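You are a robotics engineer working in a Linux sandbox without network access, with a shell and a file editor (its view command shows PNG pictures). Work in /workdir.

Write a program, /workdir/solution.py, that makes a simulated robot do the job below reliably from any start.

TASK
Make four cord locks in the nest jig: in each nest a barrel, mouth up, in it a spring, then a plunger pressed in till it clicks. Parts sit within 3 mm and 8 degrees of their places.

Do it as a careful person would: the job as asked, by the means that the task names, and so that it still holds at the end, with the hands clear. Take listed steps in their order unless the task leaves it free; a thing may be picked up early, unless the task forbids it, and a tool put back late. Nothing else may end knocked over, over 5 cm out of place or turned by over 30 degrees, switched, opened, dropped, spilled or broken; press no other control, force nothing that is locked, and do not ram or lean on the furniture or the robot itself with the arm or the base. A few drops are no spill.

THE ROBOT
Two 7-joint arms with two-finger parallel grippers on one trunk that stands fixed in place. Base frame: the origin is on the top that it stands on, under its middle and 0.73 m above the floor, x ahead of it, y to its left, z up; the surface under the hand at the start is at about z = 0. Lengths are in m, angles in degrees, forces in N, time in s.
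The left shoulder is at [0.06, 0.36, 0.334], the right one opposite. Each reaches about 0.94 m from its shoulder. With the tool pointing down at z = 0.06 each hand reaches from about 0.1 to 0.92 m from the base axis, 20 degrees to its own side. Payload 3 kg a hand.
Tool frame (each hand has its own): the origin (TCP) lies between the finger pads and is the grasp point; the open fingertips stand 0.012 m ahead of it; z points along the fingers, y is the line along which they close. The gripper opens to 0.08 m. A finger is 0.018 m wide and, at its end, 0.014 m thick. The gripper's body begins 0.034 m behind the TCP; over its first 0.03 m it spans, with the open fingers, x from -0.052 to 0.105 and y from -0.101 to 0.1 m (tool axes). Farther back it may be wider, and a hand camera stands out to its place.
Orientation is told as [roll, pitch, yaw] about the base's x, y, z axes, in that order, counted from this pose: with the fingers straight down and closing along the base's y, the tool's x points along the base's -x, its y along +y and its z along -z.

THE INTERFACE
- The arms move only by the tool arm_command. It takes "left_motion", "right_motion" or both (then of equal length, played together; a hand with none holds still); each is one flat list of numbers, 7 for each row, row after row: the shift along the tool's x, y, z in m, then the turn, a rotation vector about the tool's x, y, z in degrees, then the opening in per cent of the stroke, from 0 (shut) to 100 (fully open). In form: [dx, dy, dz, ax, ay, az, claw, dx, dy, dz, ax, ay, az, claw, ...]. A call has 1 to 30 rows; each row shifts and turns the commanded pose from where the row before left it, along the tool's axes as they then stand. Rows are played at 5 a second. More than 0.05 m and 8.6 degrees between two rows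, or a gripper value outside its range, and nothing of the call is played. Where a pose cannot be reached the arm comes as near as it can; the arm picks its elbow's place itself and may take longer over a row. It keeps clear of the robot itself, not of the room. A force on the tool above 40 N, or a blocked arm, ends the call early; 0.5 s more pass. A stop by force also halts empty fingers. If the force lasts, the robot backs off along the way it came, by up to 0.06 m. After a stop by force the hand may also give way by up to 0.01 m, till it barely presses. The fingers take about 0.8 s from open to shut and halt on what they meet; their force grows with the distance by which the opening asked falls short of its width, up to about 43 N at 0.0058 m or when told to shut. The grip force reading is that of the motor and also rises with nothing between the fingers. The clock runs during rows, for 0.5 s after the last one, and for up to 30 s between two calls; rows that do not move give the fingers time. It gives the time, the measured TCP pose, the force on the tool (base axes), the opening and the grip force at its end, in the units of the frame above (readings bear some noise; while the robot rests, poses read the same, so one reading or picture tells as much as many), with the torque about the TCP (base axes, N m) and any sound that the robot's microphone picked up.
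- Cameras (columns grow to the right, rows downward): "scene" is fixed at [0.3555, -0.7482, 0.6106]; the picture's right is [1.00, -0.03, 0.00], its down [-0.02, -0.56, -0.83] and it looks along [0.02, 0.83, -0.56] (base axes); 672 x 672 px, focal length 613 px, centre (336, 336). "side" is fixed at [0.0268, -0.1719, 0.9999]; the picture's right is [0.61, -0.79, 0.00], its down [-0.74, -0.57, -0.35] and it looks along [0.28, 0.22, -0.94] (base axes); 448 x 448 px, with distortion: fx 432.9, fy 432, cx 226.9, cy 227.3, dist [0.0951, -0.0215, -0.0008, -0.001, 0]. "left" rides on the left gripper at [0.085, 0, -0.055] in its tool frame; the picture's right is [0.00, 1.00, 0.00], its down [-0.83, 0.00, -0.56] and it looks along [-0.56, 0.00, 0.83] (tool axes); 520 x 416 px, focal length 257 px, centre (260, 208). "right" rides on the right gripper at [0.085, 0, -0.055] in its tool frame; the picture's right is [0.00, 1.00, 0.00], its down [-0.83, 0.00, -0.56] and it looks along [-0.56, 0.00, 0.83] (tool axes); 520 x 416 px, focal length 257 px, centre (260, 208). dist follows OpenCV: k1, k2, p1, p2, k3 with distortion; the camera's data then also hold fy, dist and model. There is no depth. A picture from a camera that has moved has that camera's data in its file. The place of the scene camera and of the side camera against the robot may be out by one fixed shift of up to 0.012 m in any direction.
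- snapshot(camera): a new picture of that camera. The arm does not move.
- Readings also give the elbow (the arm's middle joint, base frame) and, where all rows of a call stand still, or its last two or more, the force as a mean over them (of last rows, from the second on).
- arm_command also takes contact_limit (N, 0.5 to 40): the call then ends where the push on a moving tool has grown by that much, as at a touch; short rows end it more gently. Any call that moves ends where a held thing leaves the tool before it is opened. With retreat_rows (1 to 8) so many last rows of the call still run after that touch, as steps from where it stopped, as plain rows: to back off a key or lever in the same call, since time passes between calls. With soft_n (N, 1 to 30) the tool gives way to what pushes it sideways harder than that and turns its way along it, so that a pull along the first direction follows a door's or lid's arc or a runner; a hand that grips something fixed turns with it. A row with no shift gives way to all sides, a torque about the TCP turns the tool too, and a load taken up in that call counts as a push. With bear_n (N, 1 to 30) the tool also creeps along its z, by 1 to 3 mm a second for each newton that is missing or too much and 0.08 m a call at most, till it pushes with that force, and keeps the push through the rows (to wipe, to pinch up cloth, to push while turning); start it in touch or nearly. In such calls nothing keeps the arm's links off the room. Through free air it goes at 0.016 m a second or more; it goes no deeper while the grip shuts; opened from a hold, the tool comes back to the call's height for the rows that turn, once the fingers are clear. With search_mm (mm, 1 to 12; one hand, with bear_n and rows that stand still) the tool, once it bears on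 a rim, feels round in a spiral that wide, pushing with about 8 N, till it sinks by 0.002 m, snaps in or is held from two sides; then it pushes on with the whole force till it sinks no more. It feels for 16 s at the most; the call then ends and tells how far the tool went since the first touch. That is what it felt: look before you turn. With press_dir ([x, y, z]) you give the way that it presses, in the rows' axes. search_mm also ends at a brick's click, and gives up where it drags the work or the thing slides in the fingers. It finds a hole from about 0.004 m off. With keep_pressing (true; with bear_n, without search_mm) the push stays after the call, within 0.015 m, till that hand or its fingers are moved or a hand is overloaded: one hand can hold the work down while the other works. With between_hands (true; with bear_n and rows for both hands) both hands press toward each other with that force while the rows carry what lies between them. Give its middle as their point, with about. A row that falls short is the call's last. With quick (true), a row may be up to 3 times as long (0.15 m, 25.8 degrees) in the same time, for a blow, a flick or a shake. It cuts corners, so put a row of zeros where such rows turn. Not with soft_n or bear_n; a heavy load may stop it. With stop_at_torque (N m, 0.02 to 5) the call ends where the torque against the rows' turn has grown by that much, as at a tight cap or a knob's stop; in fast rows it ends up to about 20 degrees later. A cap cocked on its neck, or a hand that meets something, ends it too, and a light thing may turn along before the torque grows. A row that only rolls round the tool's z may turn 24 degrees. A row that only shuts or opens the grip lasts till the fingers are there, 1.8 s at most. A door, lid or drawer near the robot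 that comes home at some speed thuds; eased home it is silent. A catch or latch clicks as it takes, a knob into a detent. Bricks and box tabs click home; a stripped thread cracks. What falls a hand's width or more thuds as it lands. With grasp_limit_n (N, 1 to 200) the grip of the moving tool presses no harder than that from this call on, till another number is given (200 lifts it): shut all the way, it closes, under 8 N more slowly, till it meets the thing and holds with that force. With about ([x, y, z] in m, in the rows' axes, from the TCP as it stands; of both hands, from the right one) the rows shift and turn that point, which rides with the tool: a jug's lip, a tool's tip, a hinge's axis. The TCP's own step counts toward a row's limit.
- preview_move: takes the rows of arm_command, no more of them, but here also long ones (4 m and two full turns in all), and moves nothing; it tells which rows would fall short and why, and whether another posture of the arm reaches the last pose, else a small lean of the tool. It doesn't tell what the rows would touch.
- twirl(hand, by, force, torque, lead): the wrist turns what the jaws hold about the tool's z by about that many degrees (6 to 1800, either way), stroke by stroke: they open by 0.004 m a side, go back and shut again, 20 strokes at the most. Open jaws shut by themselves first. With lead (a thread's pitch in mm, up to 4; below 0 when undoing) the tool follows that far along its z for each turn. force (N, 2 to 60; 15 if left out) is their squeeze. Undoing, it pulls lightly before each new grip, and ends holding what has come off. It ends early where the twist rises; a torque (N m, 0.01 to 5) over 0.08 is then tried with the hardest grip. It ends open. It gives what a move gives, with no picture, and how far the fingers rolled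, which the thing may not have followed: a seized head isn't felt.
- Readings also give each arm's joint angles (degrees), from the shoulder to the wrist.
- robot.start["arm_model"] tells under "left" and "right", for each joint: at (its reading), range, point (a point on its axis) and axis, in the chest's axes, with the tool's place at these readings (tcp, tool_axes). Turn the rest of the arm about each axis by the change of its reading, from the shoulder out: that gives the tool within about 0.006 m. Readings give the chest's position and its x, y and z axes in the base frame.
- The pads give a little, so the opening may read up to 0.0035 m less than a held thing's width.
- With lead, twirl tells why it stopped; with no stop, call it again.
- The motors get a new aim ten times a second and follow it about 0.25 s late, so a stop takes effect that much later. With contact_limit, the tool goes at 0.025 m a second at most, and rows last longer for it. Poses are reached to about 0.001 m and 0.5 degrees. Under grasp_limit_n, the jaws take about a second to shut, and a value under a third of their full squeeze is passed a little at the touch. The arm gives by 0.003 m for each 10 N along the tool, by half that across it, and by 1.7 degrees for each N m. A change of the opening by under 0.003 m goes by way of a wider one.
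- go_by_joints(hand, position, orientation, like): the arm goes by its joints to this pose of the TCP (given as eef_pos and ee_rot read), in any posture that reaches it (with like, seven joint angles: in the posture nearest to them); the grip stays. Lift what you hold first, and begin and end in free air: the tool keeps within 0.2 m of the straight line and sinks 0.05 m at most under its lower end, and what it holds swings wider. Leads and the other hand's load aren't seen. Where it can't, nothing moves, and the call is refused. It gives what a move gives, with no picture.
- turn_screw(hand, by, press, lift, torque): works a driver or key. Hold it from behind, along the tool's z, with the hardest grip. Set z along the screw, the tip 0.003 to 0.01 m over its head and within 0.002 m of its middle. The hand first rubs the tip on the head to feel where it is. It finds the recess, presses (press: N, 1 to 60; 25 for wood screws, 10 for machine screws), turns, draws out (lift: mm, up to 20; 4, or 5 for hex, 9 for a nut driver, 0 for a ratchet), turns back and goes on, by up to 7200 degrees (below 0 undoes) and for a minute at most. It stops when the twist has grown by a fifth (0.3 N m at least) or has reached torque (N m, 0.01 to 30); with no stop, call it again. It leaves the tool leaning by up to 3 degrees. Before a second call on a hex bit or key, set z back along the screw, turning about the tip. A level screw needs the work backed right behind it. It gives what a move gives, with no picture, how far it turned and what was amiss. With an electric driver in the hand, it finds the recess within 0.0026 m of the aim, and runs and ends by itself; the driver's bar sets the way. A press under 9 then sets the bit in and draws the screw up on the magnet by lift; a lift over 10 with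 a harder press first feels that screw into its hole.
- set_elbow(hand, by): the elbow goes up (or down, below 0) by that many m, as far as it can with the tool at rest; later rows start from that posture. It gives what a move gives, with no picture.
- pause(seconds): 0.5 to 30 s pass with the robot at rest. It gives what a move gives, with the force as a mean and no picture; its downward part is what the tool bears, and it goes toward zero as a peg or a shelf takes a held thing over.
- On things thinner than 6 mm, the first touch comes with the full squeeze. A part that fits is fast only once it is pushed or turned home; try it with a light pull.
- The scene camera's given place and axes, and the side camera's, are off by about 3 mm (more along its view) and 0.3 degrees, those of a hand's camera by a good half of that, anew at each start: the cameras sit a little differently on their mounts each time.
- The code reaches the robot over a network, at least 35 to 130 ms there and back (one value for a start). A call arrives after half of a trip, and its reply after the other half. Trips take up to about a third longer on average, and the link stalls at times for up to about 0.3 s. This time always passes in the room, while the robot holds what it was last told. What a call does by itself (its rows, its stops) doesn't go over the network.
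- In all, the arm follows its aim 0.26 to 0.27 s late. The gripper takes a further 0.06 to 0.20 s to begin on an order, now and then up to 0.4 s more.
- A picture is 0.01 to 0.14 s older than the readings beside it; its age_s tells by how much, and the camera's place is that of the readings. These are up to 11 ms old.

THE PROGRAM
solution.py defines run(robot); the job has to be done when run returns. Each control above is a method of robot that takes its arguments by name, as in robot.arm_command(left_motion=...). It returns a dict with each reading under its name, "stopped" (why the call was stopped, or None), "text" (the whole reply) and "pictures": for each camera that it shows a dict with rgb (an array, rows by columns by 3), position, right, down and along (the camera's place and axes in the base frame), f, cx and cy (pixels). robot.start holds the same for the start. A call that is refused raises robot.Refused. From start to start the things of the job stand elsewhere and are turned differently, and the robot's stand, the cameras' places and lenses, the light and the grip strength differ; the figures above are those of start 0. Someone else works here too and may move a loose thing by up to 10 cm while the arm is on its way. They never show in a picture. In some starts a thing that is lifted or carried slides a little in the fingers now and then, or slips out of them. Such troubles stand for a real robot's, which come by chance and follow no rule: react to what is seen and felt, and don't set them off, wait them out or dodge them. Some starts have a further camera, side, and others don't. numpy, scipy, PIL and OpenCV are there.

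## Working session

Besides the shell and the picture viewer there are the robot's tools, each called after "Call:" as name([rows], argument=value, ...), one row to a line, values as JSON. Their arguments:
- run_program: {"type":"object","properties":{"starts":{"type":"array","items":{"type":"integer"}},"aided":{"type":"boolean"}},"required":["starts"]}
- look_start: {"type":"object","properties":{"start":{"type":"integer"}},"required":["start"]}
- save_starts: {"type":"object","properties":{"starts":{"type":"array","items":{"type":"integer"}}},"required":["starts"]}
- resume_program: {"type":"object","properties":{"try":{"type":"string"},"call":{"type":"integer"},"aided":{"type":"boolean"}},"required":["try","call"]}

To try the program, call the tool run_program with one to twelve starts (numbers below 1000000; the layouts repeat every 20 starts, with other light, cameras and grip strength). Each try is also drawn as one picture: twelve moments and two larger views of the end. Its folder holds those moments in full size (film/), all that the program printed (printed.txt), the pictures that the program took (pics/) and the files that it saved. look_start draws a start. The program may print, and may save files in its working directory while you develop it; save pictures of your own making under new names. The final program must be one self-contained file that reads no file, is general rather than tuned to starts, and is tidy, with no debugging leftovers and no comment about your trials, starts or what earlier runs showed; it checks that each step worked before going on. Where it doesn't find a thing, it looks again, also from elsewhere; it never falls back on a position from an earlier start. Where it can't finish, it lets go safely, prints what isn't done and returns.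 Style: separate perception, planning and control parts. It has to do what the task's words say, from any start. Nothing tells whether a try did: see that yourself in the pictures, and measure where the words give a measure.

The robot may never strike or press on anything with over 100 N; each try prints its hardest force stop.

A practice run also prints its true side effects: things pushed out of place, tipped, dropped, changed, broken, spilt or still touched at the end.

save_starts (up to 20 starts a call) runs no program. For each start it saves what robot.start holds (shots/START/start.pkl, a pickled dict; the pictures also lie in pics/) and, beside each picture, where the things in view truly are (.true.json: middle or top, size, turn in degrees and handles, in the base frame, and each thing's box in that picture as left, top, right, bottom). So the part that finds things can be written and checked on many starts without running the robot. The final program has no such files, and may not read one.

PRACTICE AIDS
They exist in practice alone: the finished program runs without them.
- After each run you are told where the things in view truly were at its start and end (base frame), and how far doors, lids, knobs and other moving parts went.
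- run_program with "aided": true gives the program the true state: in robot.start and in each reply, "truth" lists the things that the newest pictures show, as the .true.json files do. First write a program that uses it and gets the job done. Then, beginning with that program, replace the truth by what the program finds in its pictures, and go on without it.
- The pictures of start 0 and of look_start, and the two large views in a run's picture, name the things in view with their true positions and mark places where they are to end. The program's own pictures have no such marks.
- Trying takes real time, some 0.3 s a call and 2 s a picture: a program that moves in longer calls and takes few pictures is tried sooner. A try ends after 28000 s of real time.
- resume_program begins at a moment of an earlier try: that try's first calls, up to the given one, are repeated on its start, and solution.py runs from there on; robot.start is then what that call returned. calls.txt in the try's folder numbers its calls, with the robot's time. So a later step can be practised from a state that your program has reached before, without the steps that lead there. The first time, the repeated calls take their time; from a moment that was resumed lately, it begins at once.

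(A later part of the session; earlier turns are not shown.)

Call:
run_program(starts=[300,301,302,303,304,305,306,307,308,309,310,311])

```text
start 300: the program ran to its end; ended at 526 s after 351 calls; force stops 0; side effects: none; picture: runs/022_start300/film.png
truly, at the start (base frame, m): big ball barrel middle [0.164, -0.046, 0.012], turned 107.0 degrees; big ball barrel middle [0.389, -0.036, 0.012], turned -152.0 degrees; short steel spring middle [0.236, 0.097, 0.003], turned -158.0 degrees; big ball barrel middle [0.255, -0.036, 0.012], turned -39.0 degrees; short steel spring middle [0.427, 0.07, 0.003], turned 121.0 degrees; big ball barrel middle [0.207, 0.052, 0.012], turned 166.0 degrees; big plunger middle [0.182, -0.113, 0.01], turned -10.0 degrees; big plunger middle [0.385, -0.096, 0.01], turned 121.0 degrees; big plunger middle [0.196, -0.223, 0.01], turned -63.0 degrees; big plunger middle [0.454, -0.23, 0.01], turned -85.0 degrees; set of cord locks leaflet middle [0.559, 0.074, 0.133], turned -89.0 degrees; short steel spring coils middle [0.427, 0.07, 0.01], slid to 0.0 (shut 0.0, open 0.007); spacer sleeve middle [0.375, -0.34, 0.038], turned 90.0 degrees; palm press leaflet middle [0.554, -0.54, 0.133], turned -90.0 degrees; spacer sleeve middle [0.375, -0.4, 0.038], turned 90.0 degrees; red barrel tray middle [0.315, 0.195, 0.006], turned -90.0 degrees
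truly, at the end (base frame, m): big ball barrel middle [0.304, 0.067, 0.02], turned 79.0 degrees; big ball barrel middle [0.305, -0.068, 0.02], turned -152.0 degrees; big ball barrel middle [0.305, 0.023, 0.02], turned -101.0 degrees; big ball barrel middle [0.306, -0.022, 0.02], turned 132.0 degrees; big plunger middle [0.305, 0.023, 0.033], turned 19.0 degrees; big plunger middle [0.305, -0.068, 0.033], turned 91.0 degrees; big plunger middle [0.304, 0.067, 0.033], turned 162.0 degrees; big plunger middle [0.306, -0.022, 0.033], turned -39.0 degrees; palm press leaflet middle [0.554, -0.54, 0.133], turned -90.0 degrees; spacer sleeve middle [0.375, -0.4, 0.038], turned 90.0 degrees; spacer sleeve middle [0.375, -0.34, 0.038], turned 90.0 degrees; steel ram middle [0.38, -0.755, 0.057], turned 90.0 degrees; black thumb nut middle [0.315, -0.395, 0.008], turned 90.0 degrees; funnel and spout holder middle [0.335, 0.69, 0.009], turned -90.0 degrees; green press bridge middle [0.315, -0.68, 0.012], turned 0.0 degrees; brass nest die middle [0.255, -0.405, 0.01], turned 90.0 degrees
truly, parts that move: short steel spring coils slides from 0 (shut) to 7 (open) mm: 0 at the start, 0 to 0.5 on the way, 0.3 at the end
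All four cord locks are made.

start 301: the program ran to its end; ended at 740 s after 492 calls; force stops 0; side effects: none; picture: runs/022_start301/film.png
truly, at the start (base frame, m): big ball barrel middle [0.294, 0.137, 0.016], turned 79.0 degrees; short steel spring middle [0.388, -0.202, 0.003], turned -13.0 degrees; big ball barrel middle [0.398, 0.207, 0.012], turned 71.0 degrees; short steel spring middle [0.407, -0.166, 0.003], turned -144.0 degrees; big ball barrel middle [0.379, -0.12, 0.012], turned -19.0 degrees; short steel spring middle [0.152, -0.211, 0.003], turned 89.0 degrees; big ball barrel middle [0.179, -0.014, 0.012], turned 45.0 degrees; short steel spring middle [0.409, -0.406, 0.003], turned 102.0 degrees; big plunger middle [0.201, -0.122, 0.01], turned 138.0 degrees; big plunger middle [0.257, -0.085, 0.01], turned 22.0 degrees; big plunger middle [0.206, -0.165, 0.01], turned -29.0 degrees; big plunger middle [0.407, -0.061, 0.01], turned -167.0 degrees; palm press leaflet middle [0.554, -0.64, 0.133], turned -90.0 degrees; spacer sleeve middle [0.375, -0.44, 0.038], turned 90.0 degrees; short steel spring coils middle [0.409, -0.406, 0.01], slid to 0.0 (shut 0.0, open 0.007); spacer sleeve middle [0.375, -0.5, 0.038], turned 90.0 degrees
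truly, at the end (base frame, m): big ball barrel middle [0.305, -0.032, 0.02], turned 75.0 degrees; big ball barrel middle [0.305, -0.123, 0.02], turned -21.0 degrees; big ball barrel middle [0.305, -0.167, 0.02], turned 28.0 degrees; big ball barrel middle [0.304, -0.078, 0.02], turned 73.0 degrees; big plunger middle [0.305, -0.123, 0.033], turned 152.0 degrees; big plunger middle [0.305, -0.167, 0.033], turned -25.0 degrees; big plunger middle [0.304, -0.078, 0.033], turned -14.0 degrees; big plunger middle [0.305, -0.032, 0.033], turned 78.0 degrees; spacer sleeve middle [0.375, -0.5, 0.038], turned 90.0 degrees; palm press leaflet middle [0.554, -0.64, 0.133], turned -90.0 degrees; spacer sleeve middle [0.375, -0.44, 0.038], turned 90.0 degrees; black thumb nut middle [0.315, -0.495, 0.008], turned 90.0 degrees; brass nest die middle [0.255, -0.505, 0.01], turned 90.0 degrees; black thumb nut middle [0.27, -0.44, 0.008], turned 90.0 degrees; spring and plunger holder middle [0.33, -0.295, 0.006], turned -90.0 degrees; steel ram middle [0.38, -0.855, 0.057], turned 90.0 degrees
truly, parts that move: short steel spring coils slides from 0 (shut) to 7 (open) mm: 0 at the start, 0 to 0.5 on the way, 0.3 at the end
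Setback: the plunger slipped out of the fingers.
All four cord locks are made.

start 302: the program ran to its end; ended at 601 s after 397 calls; force stops 0; side effects: none; picture: runs/022_start302/film.png
truly, at the start (base frame, m): big ball barrel middle [0.405, -0.028, 0.012], turned -136.0 degrees; short steel spring middle [0.357, 0.154, 0.003], turned -143.0 degrees; big ball barrel middle [0.176, 0.15, 0.012], turned 128.0 degrees; short steel spring middle [0.22, -0.236, 0.003], turned 152.0 degrees; big ball barrel middle [0.235, 0.052, 0.012], turned -145.0 degrees; big ball barrel middle [0.412, 0.101, 0.012], turned -135.0 degrees; short steel spring middle [0.254, -0.068, 0.003], turned -120.0 degrees; big plunger middle [0.407, 0.042, 0.01], turned 105.0 degrees; big plunger middle [0.555, -0.163, 0.01], turned 9.0 degrees; big plunger middle [0.168, -0.126, 0.01], turned -172.0 degrees; big plunger middle [0.424, -0.241, 0.01], turned 48.0 degrees; set of cord locks leaflet middle [0.547, 0.102, 0.133], turned -89.0 degrees; spacer sleeve middle [0.375, -0.29, 0.038], turned 90.0 degrees; spacer sleeve middle [0.375, -0.35, 0.038], turned 90.0 degrees; palm press leaflet middle [0.554, -0.49, 0.133], turned -90.0 degrees; black thumb nut middle [0.315, -0.345, 0.008], turned 90.0 degrees
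truly, at the end (base frame, m): big ball barrel middle [0.306, -0.017, 0.02], turned -138.0 degrees; big ball barrel middle [0.305, 0.072, 0.02], turned 98.0 degrees; big ball barrel middle [0.306, 0.118, 0.02], turned -86.0 degrees; short steel spring middle [0.305, 0.119, 0.014], turned 47.0 degrees; big ball barrel middle [0.306, 0.027, 0.02], turned -78.0 degrees; big plunger middle [0.306, -0.017, 0.033], turned 60.0 degrees; big plunger middle [0.306, 0.118, 0.033], turned 40.0 degrees; big plunger middle [0.306, 0.027, 0.033], turned -128.0 degrees; big plunger middle [0.305, 0.072, 0.033], turned 108.0 degrees; palm press leaflet middle [0.554, -0.49, 0.133], turned -90.0 degrees; steel ram middle [0.38, -0.705, 0.057], turned 90.0 degrees; spacer sleeve middle [0.375, -0.35, 0.038], turned 90.0 degrees; green press bridge middle [0.315, -0.63, 0.012], turned 0.0 degrees; ram holder middle [0.38, -0.705, 0.019], turned -90.0 degrees; spacer sleeve middle [0.375, -0.29, 0.038], turned 90.0 degrees; black thumb nut middle [0.315, -0.345, 0.008], turned 90.0 degrees
truly, parts that move: short steel spring coils slides from 0 (shut) to 7 (open) mm: 0 at the start, 0 to 0.5 on the way, 0.3 at the end
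Setback: a barrel is missing.
All four cord locks are made.

start 303: the program ran to its end; ended at 596 s after 410 calls; force stops 0; side effects: none; picture: runs/022_start303/film.png
truly, at the start (base frame, m): big ball barrel middle [0.186, -0.104, 0.012], turned -74.0 degrees; big ball barrel middle [0.102, 0.129, 0.012], turned -176.0 degrees; short steel spring middle [0.2, -0.051, 0.003], turned -124.0 degrees; big ball barrel middle [0.283, 0.324, 0.012], turned -21.0 degrees; big ball barrel middle [0.32, 0.275, 0.012], turned -85.0 degrees; short steel spring middle [0.211, -0.302, 0.003], turned 115.0 degrees; big plunger middle [0.346, 0.055, 0.01], turned -36.0 degrees; big plunger middle [0.386, 0.002, 0.01], turned 42.0 degrees; big plunger middle [0.346, -0.057, 0.01], turned -127.0 degrees; big plunger middle [0.326, 0.103, 0.01], turned -7.0 degrees; set of cord locks leaflet middle [0.529, -0.043, 0.133], turned -90.0 degrees; palm press leaflet middle [0.504, -0.54, 0.133], turned -90.0 degrees; spacer sleeve middle [0.325, -0.34, 0.038], turned 90.0 degrees; spacer sleeve middle [0.325, -0.4, 0.038], turned 90.0 degrees; spring and plunger holder middle [0.28, -0.195, 0.006], turned -90.0 degrees
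truly, at the end (base frame, m): big ball barrel middle [0.255, -0.068, 0.02], turned -60.0 degrees; big ball barrel middle [0.254, 0.023, 0.02], turned -128.0 degrees; big ball barrel middle [0.256, 0.067, 0.02], turned 18.0 degrees; big ball barrel middle [0.255, -0.023, 0.02], turned 80.0 degrees; big plunger middle [0.255, -0.068, 0.033], turned -37.0 degrees; big plunger middle [0.254, 0.023, 0.033], turned 102.0 degrees; big plunger middle [0.255, -0.023, 0.033], turned -81.0 degrees; big plunger middle [0.256, 0.067, 0.033], turned -35.0 degrees; palm press leaflet middle [0.504, -0.54, 0.133], turned -90.0 degrees; spacer sleeve middle [0.325, -0.4, 0.038], turned 90.0 degrees; spacer sleeve middle [0.325, -0.34, 0.038], turned 90.0 degrees; steel ram middle [0.33, -0.755, 0.057], turned 90.0 degrees; black thumb nut middle [0.265, -0.395, 0.008], turned 90.0 degrees; green press bridge middle [0.265, -0.68, 0.012], turned 0.0 degrees; ram holder middle [0.33, -0.755, 0.019], turned -90.0 degrees; brass nest die middle [0.205, -0.405, 0.01], turned 90.0 degrees
truly, parts that move: short steel spring coils slides from 0 (shut) to 7 (open) mm: 0 at the start, 0 to 0.5 on the way, 0.3 at the end
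Setback: the fingers did not close on the plunger.
All four cord locks are made.

start 304: the program ran to its end; ended at 609 s after 387 calls; force stops 0; side effects: none; picture: runs/022_start304/film.png
truly, at the start (base frame, m): big ball barrel middle [0.239, 0.103, 0.016], turned 159.0 degrees; big ball barrel middle [0.43, 0.127, 0.012], turned -91.0 degrees; short steel spring middle [0.321, -0.036, 0.003], turned -152.0 degrees; big ball barrel middle [0.086, 0.046, 0.012], turned -16.0 degrees; big ball barrel middle [0.062, 0.125, 0.012], turned -25.0 degrees; short steel spring middle [0.358, -0.005, 0.003], turned 113.0 degrees; big plunger middle [0.126, -0.154, 0.01], turned 59.0 degrees; big plunger middle [0.191, -0.049, 0.01], turned -63.0 degrees; big plunger middle [0.303, -0.107, 0.01], turned -82.0 degrees; big plunger middle [0.098, -0.087, 0.01], turned -168.0 degrees; set of cord locks leaflet middle [0.501, -0.12, 0.133], turned -86.0 degrees; red barrel tray middle [0.264, 0.136, 0.006], turned -90.0 degrees; short steel spring coils middle [0.358, -0.005, 0.01], slid to 0.0 (shut 0.0, open 0.007); short steel spring coils middle [0.321, -0.036, 0.01], slid to 0.0 (shut 0.0, open 0.007)
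truly, at the end (base frame, m): big ball barrel middle [0.255, -0.073, 0.02], turned 154.0 degrees; big ball barrel middle [0.255, -0.118, 0.02], turned -136.0 degrees; big ball barrel middle [0.255, -0.027, 0.02], turned 30.0 degrees; big ball barrel middle [0.255, 0.017, 0.02], turned 32.0 degrees; big plunger middle [0.255, -0.027, 0.033], turned 89.0 degrees; big plunger middle [0.255, -0.118, 0.033], turned -19.0 degrees; big plunger middle [0.255, -0.073, 0.033], turned -127.0 degrees; big plunger middle [0.255, 0.017, 0.033], turned 163.0 degrees; palm press leaflet middle [0.504, -0.59, 0.133], turned -90.0 degrees; spacer sleeve middle [0.325, -0.45, 0.038], turned 90.0 degrees; spacer sleeve middle [0.325, -0.39, 0.038], turned 90.0 degrees; black thumb nut middle [0.265, -0.445, 0.008], turned 90.0 degrees; steel ram middle [0.33, -0.805, 0.057], turned 90.0 degrees; black thumb nut middle [0.22, -0.39, 0.008], turned 90.0 degrees; green press bridge middle [0.265, -0.73, 0.012], turned 0.0 degrees
truly, parts that move: short steel spring coils slides from 0 (shut) to 7 (open) mm: 0 at the start, 0 to 0.5 on the way, 0.3 at the end
All four cord locks are made.

start 305: the program ran to its end; ended at 650 s after 438 calls; force stops 0; side effects: none; picture: runs/022_start305/film.png
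truly, at the start (base frame, m): big ball barrel middle [0.152, -0.024, 0.012], turned 50.0 degrees; short steel spring middle [0.193, -0.213, 0.003], turned -34.0 degrees; big ball barrel middle [0.195, 0.097, 0.012], turned 114.0 degrees; short steel spring middle [0.169, 0.032, 0.003], turned 59.0 degrees; big ball barrel middle [0.34, 0.342, 0.012], turned 49.0 degrees; short steel spring middle [0.397, 0.065, 0.003], turned -176.0 degrees; big ball barrel middle [0.365, 0.025, 0.012], turned -179.0 degrees; short steel spring middle [0.374, -0.079, 0.003], turned -49.0 degrees; big plunger middle [0.376, 0.117, 0.01], turned -1.0 degrees; big plunger middle [0.206, 0.036, 0.01], turned 118.0 degrees; big plunger middle [0.349, 0.068, 0.01], turned 45.0 degrees; big plunger middle [0.229, 0.103, 0.01], turned 97.0 degrees; spacer sleeve middle [0.375, -0.29, 0.038], turned 90.0 degrees; spacer sleeve middle [0.375, -0.35, 0.038], turned 90.0 degrees; set of cord locks leaflet middle [0.593, 0.063, 0.133], turned -80.0 degrees; short steel spring coils middle [0.374, -0.079, 0.01], slid to 0.0 (shut 0.0, open 0.007)
truly, at the end (base frame, m): big ball barrel middle [0.306, 0.118, 0.02], turned -13.0 degrees; big ball barrel middle [0.305, 0.027, 0.02], turned 54.0 degrees; big ball barrel middle [0.305, 0.072, 0.02], turned -50.0 degrees; big ball barrel middle [0.305, -0.017, 0.02], turned -166.0 degrees; big plunger middle [0.305, -0.017, 0.033], turned -61.0 degrees; big plunger middle [0.305, 0.027, 0.033], turned 163.0 degrees; big plunger middle [0.306, 0.118, 0.033], turned -15.0 degrees; big plunger middle [0.305, 0.072, 0.033], turned 39.0 degrees; palm press leaflet middle [0.554, -0.49, 0.133], turned -90.0 degrees; steel ram middle [0.38, -0.705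, 0.057], turned 90.0 degrees; spacer sleeve middle [0.375, -0.35, 0.038], turned 90.0 degrees; green press bridge middle [0.315, -0.63, 0.012], turned 0.0 degrees; ram holder middle [0.38, -0.705, 0.019], turned -90.0 degrees; spacer sleeve middle [0.375, -0.29, 0.038], turned 90.0 degrees; black thumb nut middle [0.315, -0.345, 0.008], turned 90.0 degrees; funnel and spout holder middle [0.335, 0.74, 0.009], turned -90.0 degrees
truly, parts that move: short steel spring coils slides from 0 (shut) to 7 (open) mm: 0 at the start, 0 to 0.5 on the way, 0.3 at the end
Setback: the plunger has slid in the fingers.
All four cord locks are made.

start 306: the program ran to its end; ended at 699 s after 459 calls; force stops 0; side effects: none; picture: runs/022_start306/film.png
truly, at the start (base frame, m): big ball barrel middle [0.393, 0.039, 0.012], turned 167.0 degrees; short steel spring middle [0.175, -0.109, 0.003], turned -158.0 degrees; big ball barrel middle [0.181, 0.076, 0.012], turned -119.0 degrees; short steel spring middle [0.177, -0.174, 0.003], turned -20.0 degrees; big ball barrel middle [0.451, 0.211, 0.012], turned -43.0 degrees; short steel spring middle [0.406, -0.122, 0.003], turned -54.0 degrees; big ball barrel middle [0.376, 0.087, 0.012], turned -176.0 degrees; short steel spring middle [0.384, -0.071, 0.003], turned 25.0 degrees; big plunger middle [0.135, -0.088, 0.01], turned -176.0 degrees; big plunger middle [0.122, -0.014, 0.01], turned 28.0 degrees; big plunger middle [0.411, -0.292, 0.01], turned 120.0 degrees; big plunger middle [0.207, -0.033, 0.01], turned 21.0 degrees; palm press leaflet middle [0.554, -0.54, 0.133], turned -90.0 degrees; spacer sleeve middle [0.375, -0.34, 0.038], turned 90.0 degrees; spacer sleeve middle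 [0.375, -0.4, 0.038], turned 90.0 degrees; red barrel tray middle [0.315, 0.195, 0.006], turned -90.0 degrees
truly, at the end (base frame, m): big ball barrel middle [0.305, -0.067, 0.02], turned -161.0 degrees; big ball barrel middle [0.305, -0.022, 0.02], turned -72.0 degrees; big ball barrel middle [0.304, 0.068, 0.02], turned -103.0 degrees; big ball barrel middle [0.304, 0.023, 0.02], turned -134.0 degrees; big plunger middle [0.304, 0.023, 0.033], turned -115.0 degrees; big plunger middle [0.305, -0.022, 0.033], turned 44.0 degrees; big plunger middle [0.304, 0.068, 0.033], turned 81.0 degrees; big plunger middle [0.305, -0.067, 0.033], turned 65.0 degrees; palm press leaflet middle [0.554, -0.54, 0.133], turned -90.0 degrees; spacer sleeve middle [0.375, -0.4, 0.038], turned 90.0 degrees; spacer sleeve middle [0.375, -0.34, 0.038], turned 90.0 degrees; steel ram middle [0.38, -0.755, 0.057], turned 90.0 degrees; black thumb nut middle [0.315, -0.395, 0.008], turned 90.0 degrees; funnel and spout holder middle [0.335, 0.69, 0.009], turned -90.0 degrees; green press bridge middle [0.315, -0.68, 0.012], turned 0.0 degrees; brass nest die middle [0.255, -0.405, 0.01], turned 90.0 degrees
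truly, parts that move: short steel spring coils slides from 0 (shut) to 7 (open) mm: 0 at the start, 0 to 0.5 on the way, 0.3 at the end
Setback: the plunger has slid in the fingers.
Setback: a plunger is missing.
All four cord locks are made.

start 307: the program ran to its end; ended at 538 s after 362 calls; force stops 0; side effects: none; picture: runs/022_start307/film.png
truly, at the start (base frame, m): big ball barrel middle [0.23, 0.035, 0.012], turned -110.0 degrees; big ball barrel middle [0.409, -0.01, 0.012], turned 86.0 degrees; big ball barrel middle [0.384, 0.284, 0.012], turned 24.0 degrees; big ball barrel middle [0.213, -0.034, 0.012], turned 130.0 degrees; big plunger middle [0.374, -0.083, 0.01], turned 27.0 degrees; big plunger middle [0.404, 0.038, 0.01], turned -78.0 degrees; big plunger middle [0.131, -0.255, 0.01], turned -143.0 degrees; big plunger middle [0.483, -0.233, 0.01], turned 74.0 degrees; set of cord locks leaflet middle [0.585, 0.025, 0.133], turned -101.0 degrees; palm press leaflet middle [0.554, -0.54, 0.133], turned -90.0 degrees; spacer sleeve middle [0.375, -0.4, 0.038], turned 90.0 degrees; spacer sleeve middle [0.375, -0.34, 0.038], turned 90.0 degrees; red barrel tray middle [0.315, 0.195, 0.006], turned -90.0 degrees; black thumb nut middle [0.315, -0.395, 0.008], turned 90.0 degrees; black thumb nut middle [0.27, -0.34, 0.008], turned 90.0 degrees; spring and plunger holder middle [0.33, -0.195, 0.006], turned -90.0 degrees
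truly, at the end (base frame, m): big ball barrel middle [0.305, -0.067, 0.02], turned -127.0 degrees; big ball barrel middle [0.305, 0.023, 0.02], turned 83.0 degrees; big ball barrel middle [0.304, 0.067, 0.02], turned -122.0 degrees; big ball barrel middle [0.305, -0.022, 0.02], turned 70.0 degrees; big plunger middle [0.305, -0.022, 0.033], turned 86.0 degrees; big plunger middle [0.305, -0.067, 0.033], turned -33.0 degrees; big plunger middle [0.304, 0.067, 0.033], turned -157.0 degrees; big plunger middle [0.305, 0.023, 0.033], turned 104.0 degrees; palm press leaflet middle [0.554, -0.54, 0.133], turned -90.0 degrees; spacer sleeve middle [0.375, -0.4, 0.038], turned 90.0 degrees; spacer sleeve middle [0.375, -0.34, 0.038], turned 90.0 degrees; steel ram middle [0.38, -0.755, 0.057], turned 90.0 degrees; black thumb nut middle [0.315, -0.395, 0.008], turned 90.0 degrees; green press bridge middle [0.315, -0.68, 0.012], turned 0.0 degrees; brass nest die middle [0.255, -0.405, 0.01], turned 90.0 degrees; ram holder middle [0.38, -0.755, 0.019], turned -90.0 degrees
truly, parts that move: short steel spring coils slides from 0 (shut) to 7 (open) mm: 0 at the start, 0 to 0.5 on the way, 0.3 at the end
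All four cord locks are made.

start 308: the program ran to its end; ended at 573 s after 396 calls; force stops 0; side effects: none; picture: runs/022_start308/film.png
truly, at the start (base frame, m): big ball barrel middle [0.49, 0.279, 0.012], turned -34.0 degrees; big ball barrel middle [0.35, -0.109, 0.012], turned 124.0 degrees; big ball barrel middle [0.112, 0.229, 0.012], turned 28.0 degrees; big ball barrel middle [0.178, 0.073, 0.012], turned 66.0 degrees; big plunger middle [0.241, -0.003, 0.01], turned -117.0 degrees; big plunger middle [0.192, 0.014, 0.01], turned 69.0 degrees; big plunger middle [0.183, -0.037, 0.01], turned -41.0 degrees; big plunger middle [0.158, -0.084, 0.01], turned 26.0 degrees; set of cord locks leaflet middle [0.591, -0.011, 0.133], turned -88.0 degrees; short steel spring coils middle [0.372, -0.059, 0.01], slid to 0.0 (shut 0.0, open 0.007); short steel spring coils middle [0.382, -0.004, 0.01], slid to 0.0 (shut 0.0, open 0.007); red barrel tray middle [0.315, 0.195, 0.006], turned -90.0 degrees; spring and plunger holder middle [0.33, -0.195, 0.006], turned -90.0 degrees; spacer sleeve middle [0.375, -0.34, 0.038], turned 90.0 degrees
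truly, at the end (base frame, m): big ball barrel middle [0.306, -0.067, 0.02], turned -83.0 degrees; big ball barrel middle [0.305, -0.022, 0.02], turned 81.0 degrees; big ball barrel middle [0.305, 0.068, 0.02], turned 116.0 degrees; big ball barrel middle [0.306, 0.023, 0.02], turned 53.0 degrees; big plunger middle [0.306, -0.067, 0.033], turned -72.0 degrees; big plunger middle [0.305, -0.022, 0.033], turned 83.0 degrees; big plunger middle [0.306, 0.023, 0.033], turned 139.0 degrees; big plunger middle [0.305, 0.068, 0.033], turned -80.0 degrees; palm press leaflet middle [0.554, -0.54, 0.133], turned -90.0 degrees; spacer sleeve middle [0.375, -0.4, 0.038], turned 90.0 degrees; spacer sleeve middle [0.375, -0.34, 0.038], turned 90.0 degrees; steel ram middle [0.38, -0.755, 0.057], turned 90.0 degrees; black thumb nut middle [0.315, -0.395, 0.008], turned 90.0 degrees; funnel and spout holder middle [0.335, 0.69, 0.009], turned -90.0 degrees; green press bridge middle [0.315, -0.68, 0.012], turned 0.0 degrees; brass nest die middle [0.255, -0.405, 0.01], turned 90.0 degrees
truly, parts that move: short steel spring coils slides from 0 (shut) to 7 (open) mm: 0 at the start, 0 to 0.5 on the way, 0.3 at the end
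Setback: the plunger has slid in the fingers.
Setback: the plunger has slid in the fingers.
All four cord locks are made.

start 309: the program ran to its end; ended at 543 s after 356 calls; force stops 0; side effects: none; picture: runs/022_start309/film.png
truly, at the start (base frame, m): big ball barrel middle [0.073, 0.16, 0.012], turned 63.0 degrees; big ball barrel middle [0.364, 0.054, 0.012], turned -106.0 degrees; big ball barrel middle [0.309, 0.305, 0.012], turned 31.0 degrees; big ball barrel middle [0.152, 0.044, 0.012], turned -71.0 degrees; big plunger middle [0.323, -0.009, 0.01], turned 29.0 degrees; big plunger middle [0.185, -0.037, 0.01], turned -58.0 degrees; big plunger middle [0.113, -0.124, 0.01], turned 40.0 degrees; big plunger middle [0.268, -0.295, 0.01], turned -96.0 degrees; set of cord locks leaflet middle [0.533, -0.011, 0.133], turned -88.0 degrees; spring and plunger holder middle [0.28, -0.195, 0.006], turned -90.0 degrees; spacer sleeve middle [0.325, -0.34, 0.038], turned 90.0 degrees
truly, at the end (base frame, m): big ball barrel middle [0.255, 0.068, 0.02], turned 115.0 degrees; big ball barrel middle [0.255, -0.068, 0.02], turned -108.0 degrees; big ball barrel middle [0.255, 0.022, 0.02], turned -34.0 degrees; big ball barrel middle [0.255, -0.023, 0.02], turned -39.0 degrees; big plunger middle [0.255, -0.068, 0.033], turned 74.0 degrees; big plunger middle [0.255, -0.023, 0.033], turned -103.0 degrees; big plunger middle [0.255, 0.068, 0.033], turned -19.0 degrees; big plunger middle [0.255, 0.022, 0.033], turned -125.0 degrees; palm press leaflet middle [0.504, -0.54, 0.133], turned -90.0 degrees; spacer sleeve middle [0.325, -0.4, 0.038], turned 90.0 degrees; spacer sleeve middle [0.325, -0.34, 0.038], turned 90.0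 degrees; steel ram middle [0.33, -0.755, 0.057], turned 90.0 degrees; black thumb nut middle [0.265, -0.395, 0.008], turned 90.0 degrees; funnel and spout holder middle [0.285, 0.69, 0.009], turned -90.0 degrees; green press bridge middle [0.265, -0.68, 0.012], turned 0.0 degrees; ram holder middle [0.33, -0.755, 0.019], turned -90.0 degrees
truly, parts that move: short steel spring coils slides from 0 (shut) to 7 (open) mm: 0 at the start, 0 to 0.5 on the way, 0 at the end
All four cord locks are made.

start 310: the program ran to its end; ended at 669 s after 456 calls; force stops 0; side effects: none; picture: runs/022_start310/film.png
truly, at the start (base frame, m): big ball barrel middle [0.174, -0.122, 0.012], turned -146.0 degrees; big ball barrel middle [0.387, 0.063, 0.012], turned 40.0 degrees; short steel spring middle [0.433, -0.165, 0.003], turned 148.0 degrees; big ball barrel middle [0.352, 0.319, 0.012], turned 67.0 degrees; big ball barrel middle [0.38, 0.271, 0.012], turned -163.0 degrees; short steel spring middle [0.278, -0.268, 0.003], turned 20.0 degrees; big plunger middle [0.233, 0.004, 0.01], turned -64.0 degrees; big plunger middle [0.389, -0.29, 0.01], turned -45.0 degrees; big plunger middle [0.235, -0.063, 0.01], turned -170.0 degrees; big plunger middle [0.356, -0.115, 0.01], turned 168.0 degrees; set of cord locks leaflet middle [0.568, 0.111, 0.133], turned -75.0 degrees; spacer sleeve middle [0.375, -0.34, 0.038], turned 90.0 degrees; spacer sleeve middle [0.375, -0.4, 0.038], turned 90.0 degrees; short steel spring coils middle [0.433, -0.165, 0.01], slid to 0.0 (shut 0.0, open 0.007); short steel spring coils middle [0.397, 0.11, 0.01], slid to 0.0 (shut 0.0, open 0.007); palm press leaflet middle [0.554, -0.54, 0.133], turned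 -90.0 degrees
truly, at the end (base frame, m): big ball barrel middle [0.305, 0.022, 0.02], turned -114.0 degrees; short steel spring middle [0.306, 0.067, 0.014], turned -86.0 degrees; big ball barrel middle [0.305, -0.068, 0.02], turned 9.0 degrees; short steel spring middle [0.306, 0.022, 0.014], turned -151.0 degrees; big ball barrel middle [0.305, -0.023, 0.02], turned -27.0 degrees; big ball barrel middle [0.305, 0.068, 0.02], turned 103.0 degrees; big plunger middle [0.305, -0.023, 0.033], turned -78.0 degrees; big plunger middle [0.305, 0.022, 0.033], turned 105.0 degrees; big plunger middle [0.305, -0.068, 0.033], turned -140.0 degrees; big plunger middle [0.305, 0.068, 0.033], turned 138.0 degrees; palm press leaflet middle [0.554, -0.54, 0.133], turned -90.0 degrees; spacer sleeve middle [0.375, -0.4, 0.038], turned 90.0 degrees; spacer sleeve middle [0.375, -0.34, 0.038], turned 90.0 degrees; steel ram middle [0.38, -0.755, 0.057], turned 90.0 degrees; black thumb nut middle [0.315, -0.395, 0.008], turned 90.0 degrees; funnel and spout holder middle [0.335, 0.69, 0.009], turned -90.0 degrees
truly, parts that move: short steel spring coils slides from 0 (shut) to 7 (open) mm: 0 at the start, 0 to 0.5 on the way, 0.3 at the end
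Setback: the plunger is not where it was seen.
Setback: the plunger has slid in the fingers.
All four cord locks are made.

start 311: the program ran to its end; ended at 767 s after 508 calls; force stops 0; side effects: none; picture: runs/022_start311/film.png
truly, at the start (base frame, m): big ball barrel middle [0.24, -0.06, 0.012], turned 9.0 degrees; short steel spring middle [0.354, -0.278, 0.003], turned -28.0 degrees; big ball barrel middle [0.149, -0.063, 0.012], turned 143.0 degrees; short steel spring middle [0.291, 0.136, 0.01], turned 134.0 degrees; big ball barrel middle [0.214, 0.006, 0.012], turned 11.0 degrees; short steel spring middle [0.229, -0.155, 0.003], turned -36.0 degrees; big ball barrel middle [0.235, 0.217, 0.016], turned -115.0 degrees; short steel spring middle [0.363, -0.083, 0.003], turned -154.0 degrees; big plunger middle [0.197, -0.207, 0.01], turned 177.0 degrees; big plunger middle [0.399, 0.086, 0.01], turned -20.0 degrees; big plunger middle [0.396, -0.016, 0.01], turned -54.0 degrees; big plunger middle [0.156, -0.24, 0.01], turned -148.0 degrees; set of cord locks leaflet middle [0.562, 0.011, 0.133], turned -96.0 degrees; short steel spring coils middle [0.291, 0.136, 0.003], slid to 0.0 (shut 0.0, open 0.007); short steel spring coils middle [0.363, -0.083, 0.01], slid to 0.0 (shut 0.0, open 0.007); red barrel tray middle [0.221, 0.214, 0.006], turned -75.0 degrees
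truly, at the end (base frame, m): big ball barrel middle [0.305, -0.022, 0.02], turned 35.0 degrees; big ball barrel middle [0.305, 0.023, 0.02], turned 99.0 degrees; short steel spring middle [0.304, 0.069, 0.02], turned 135.0 degrees; big ball barrel middle [0.305, -0.067, 0.02], turned 10.0 degrees; big ball barrel middle [0.304, 0.068, 0.02], turned -28.0 degrees; big plunger middle [0.305, 0.023, 0.033], turned 147.0 degrees; big plunger middle [0.305, -0.022, 0.033], turned 40.0 degrees; big plunger middle [0.305, -0.067, 0.033], turned -8.0 degrees; big plunger middle [0.304, 0.068, 0.033], turned 92.0 degrees; palm press leaflet middle [0.554, -0.54, 0.133], turned -90.0 degrees; spacer sleeve middle [0.375, -0.4, 0.038], turned 90.0 degrees; spacer sleeve middle [0.375, -0.34, 0.038], turned 90.0 degrees; steel ram middle [0.38, -0.755, 0.057], turned 90.0 degrees; black thumb nut middle [0.315, -0.395, 0.008], turned 90.0 degrees; funnel and spout holder middle [0.335, 0.69, 0.009], turned -90.0 degrees; green press bridge middle [0.315, -0.68, 0.012], turned 0.0 degrees
truly, parts that move: short steel spring coils slides from 0 (shut) to 7 (open) mm: 0 at the start, 0 to 0.5 on the way, 0.3 at the end
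Setback: the fingers did not close on the barrel.
Setback: the spring is no longer where it was.
All four cord locks are made.
```

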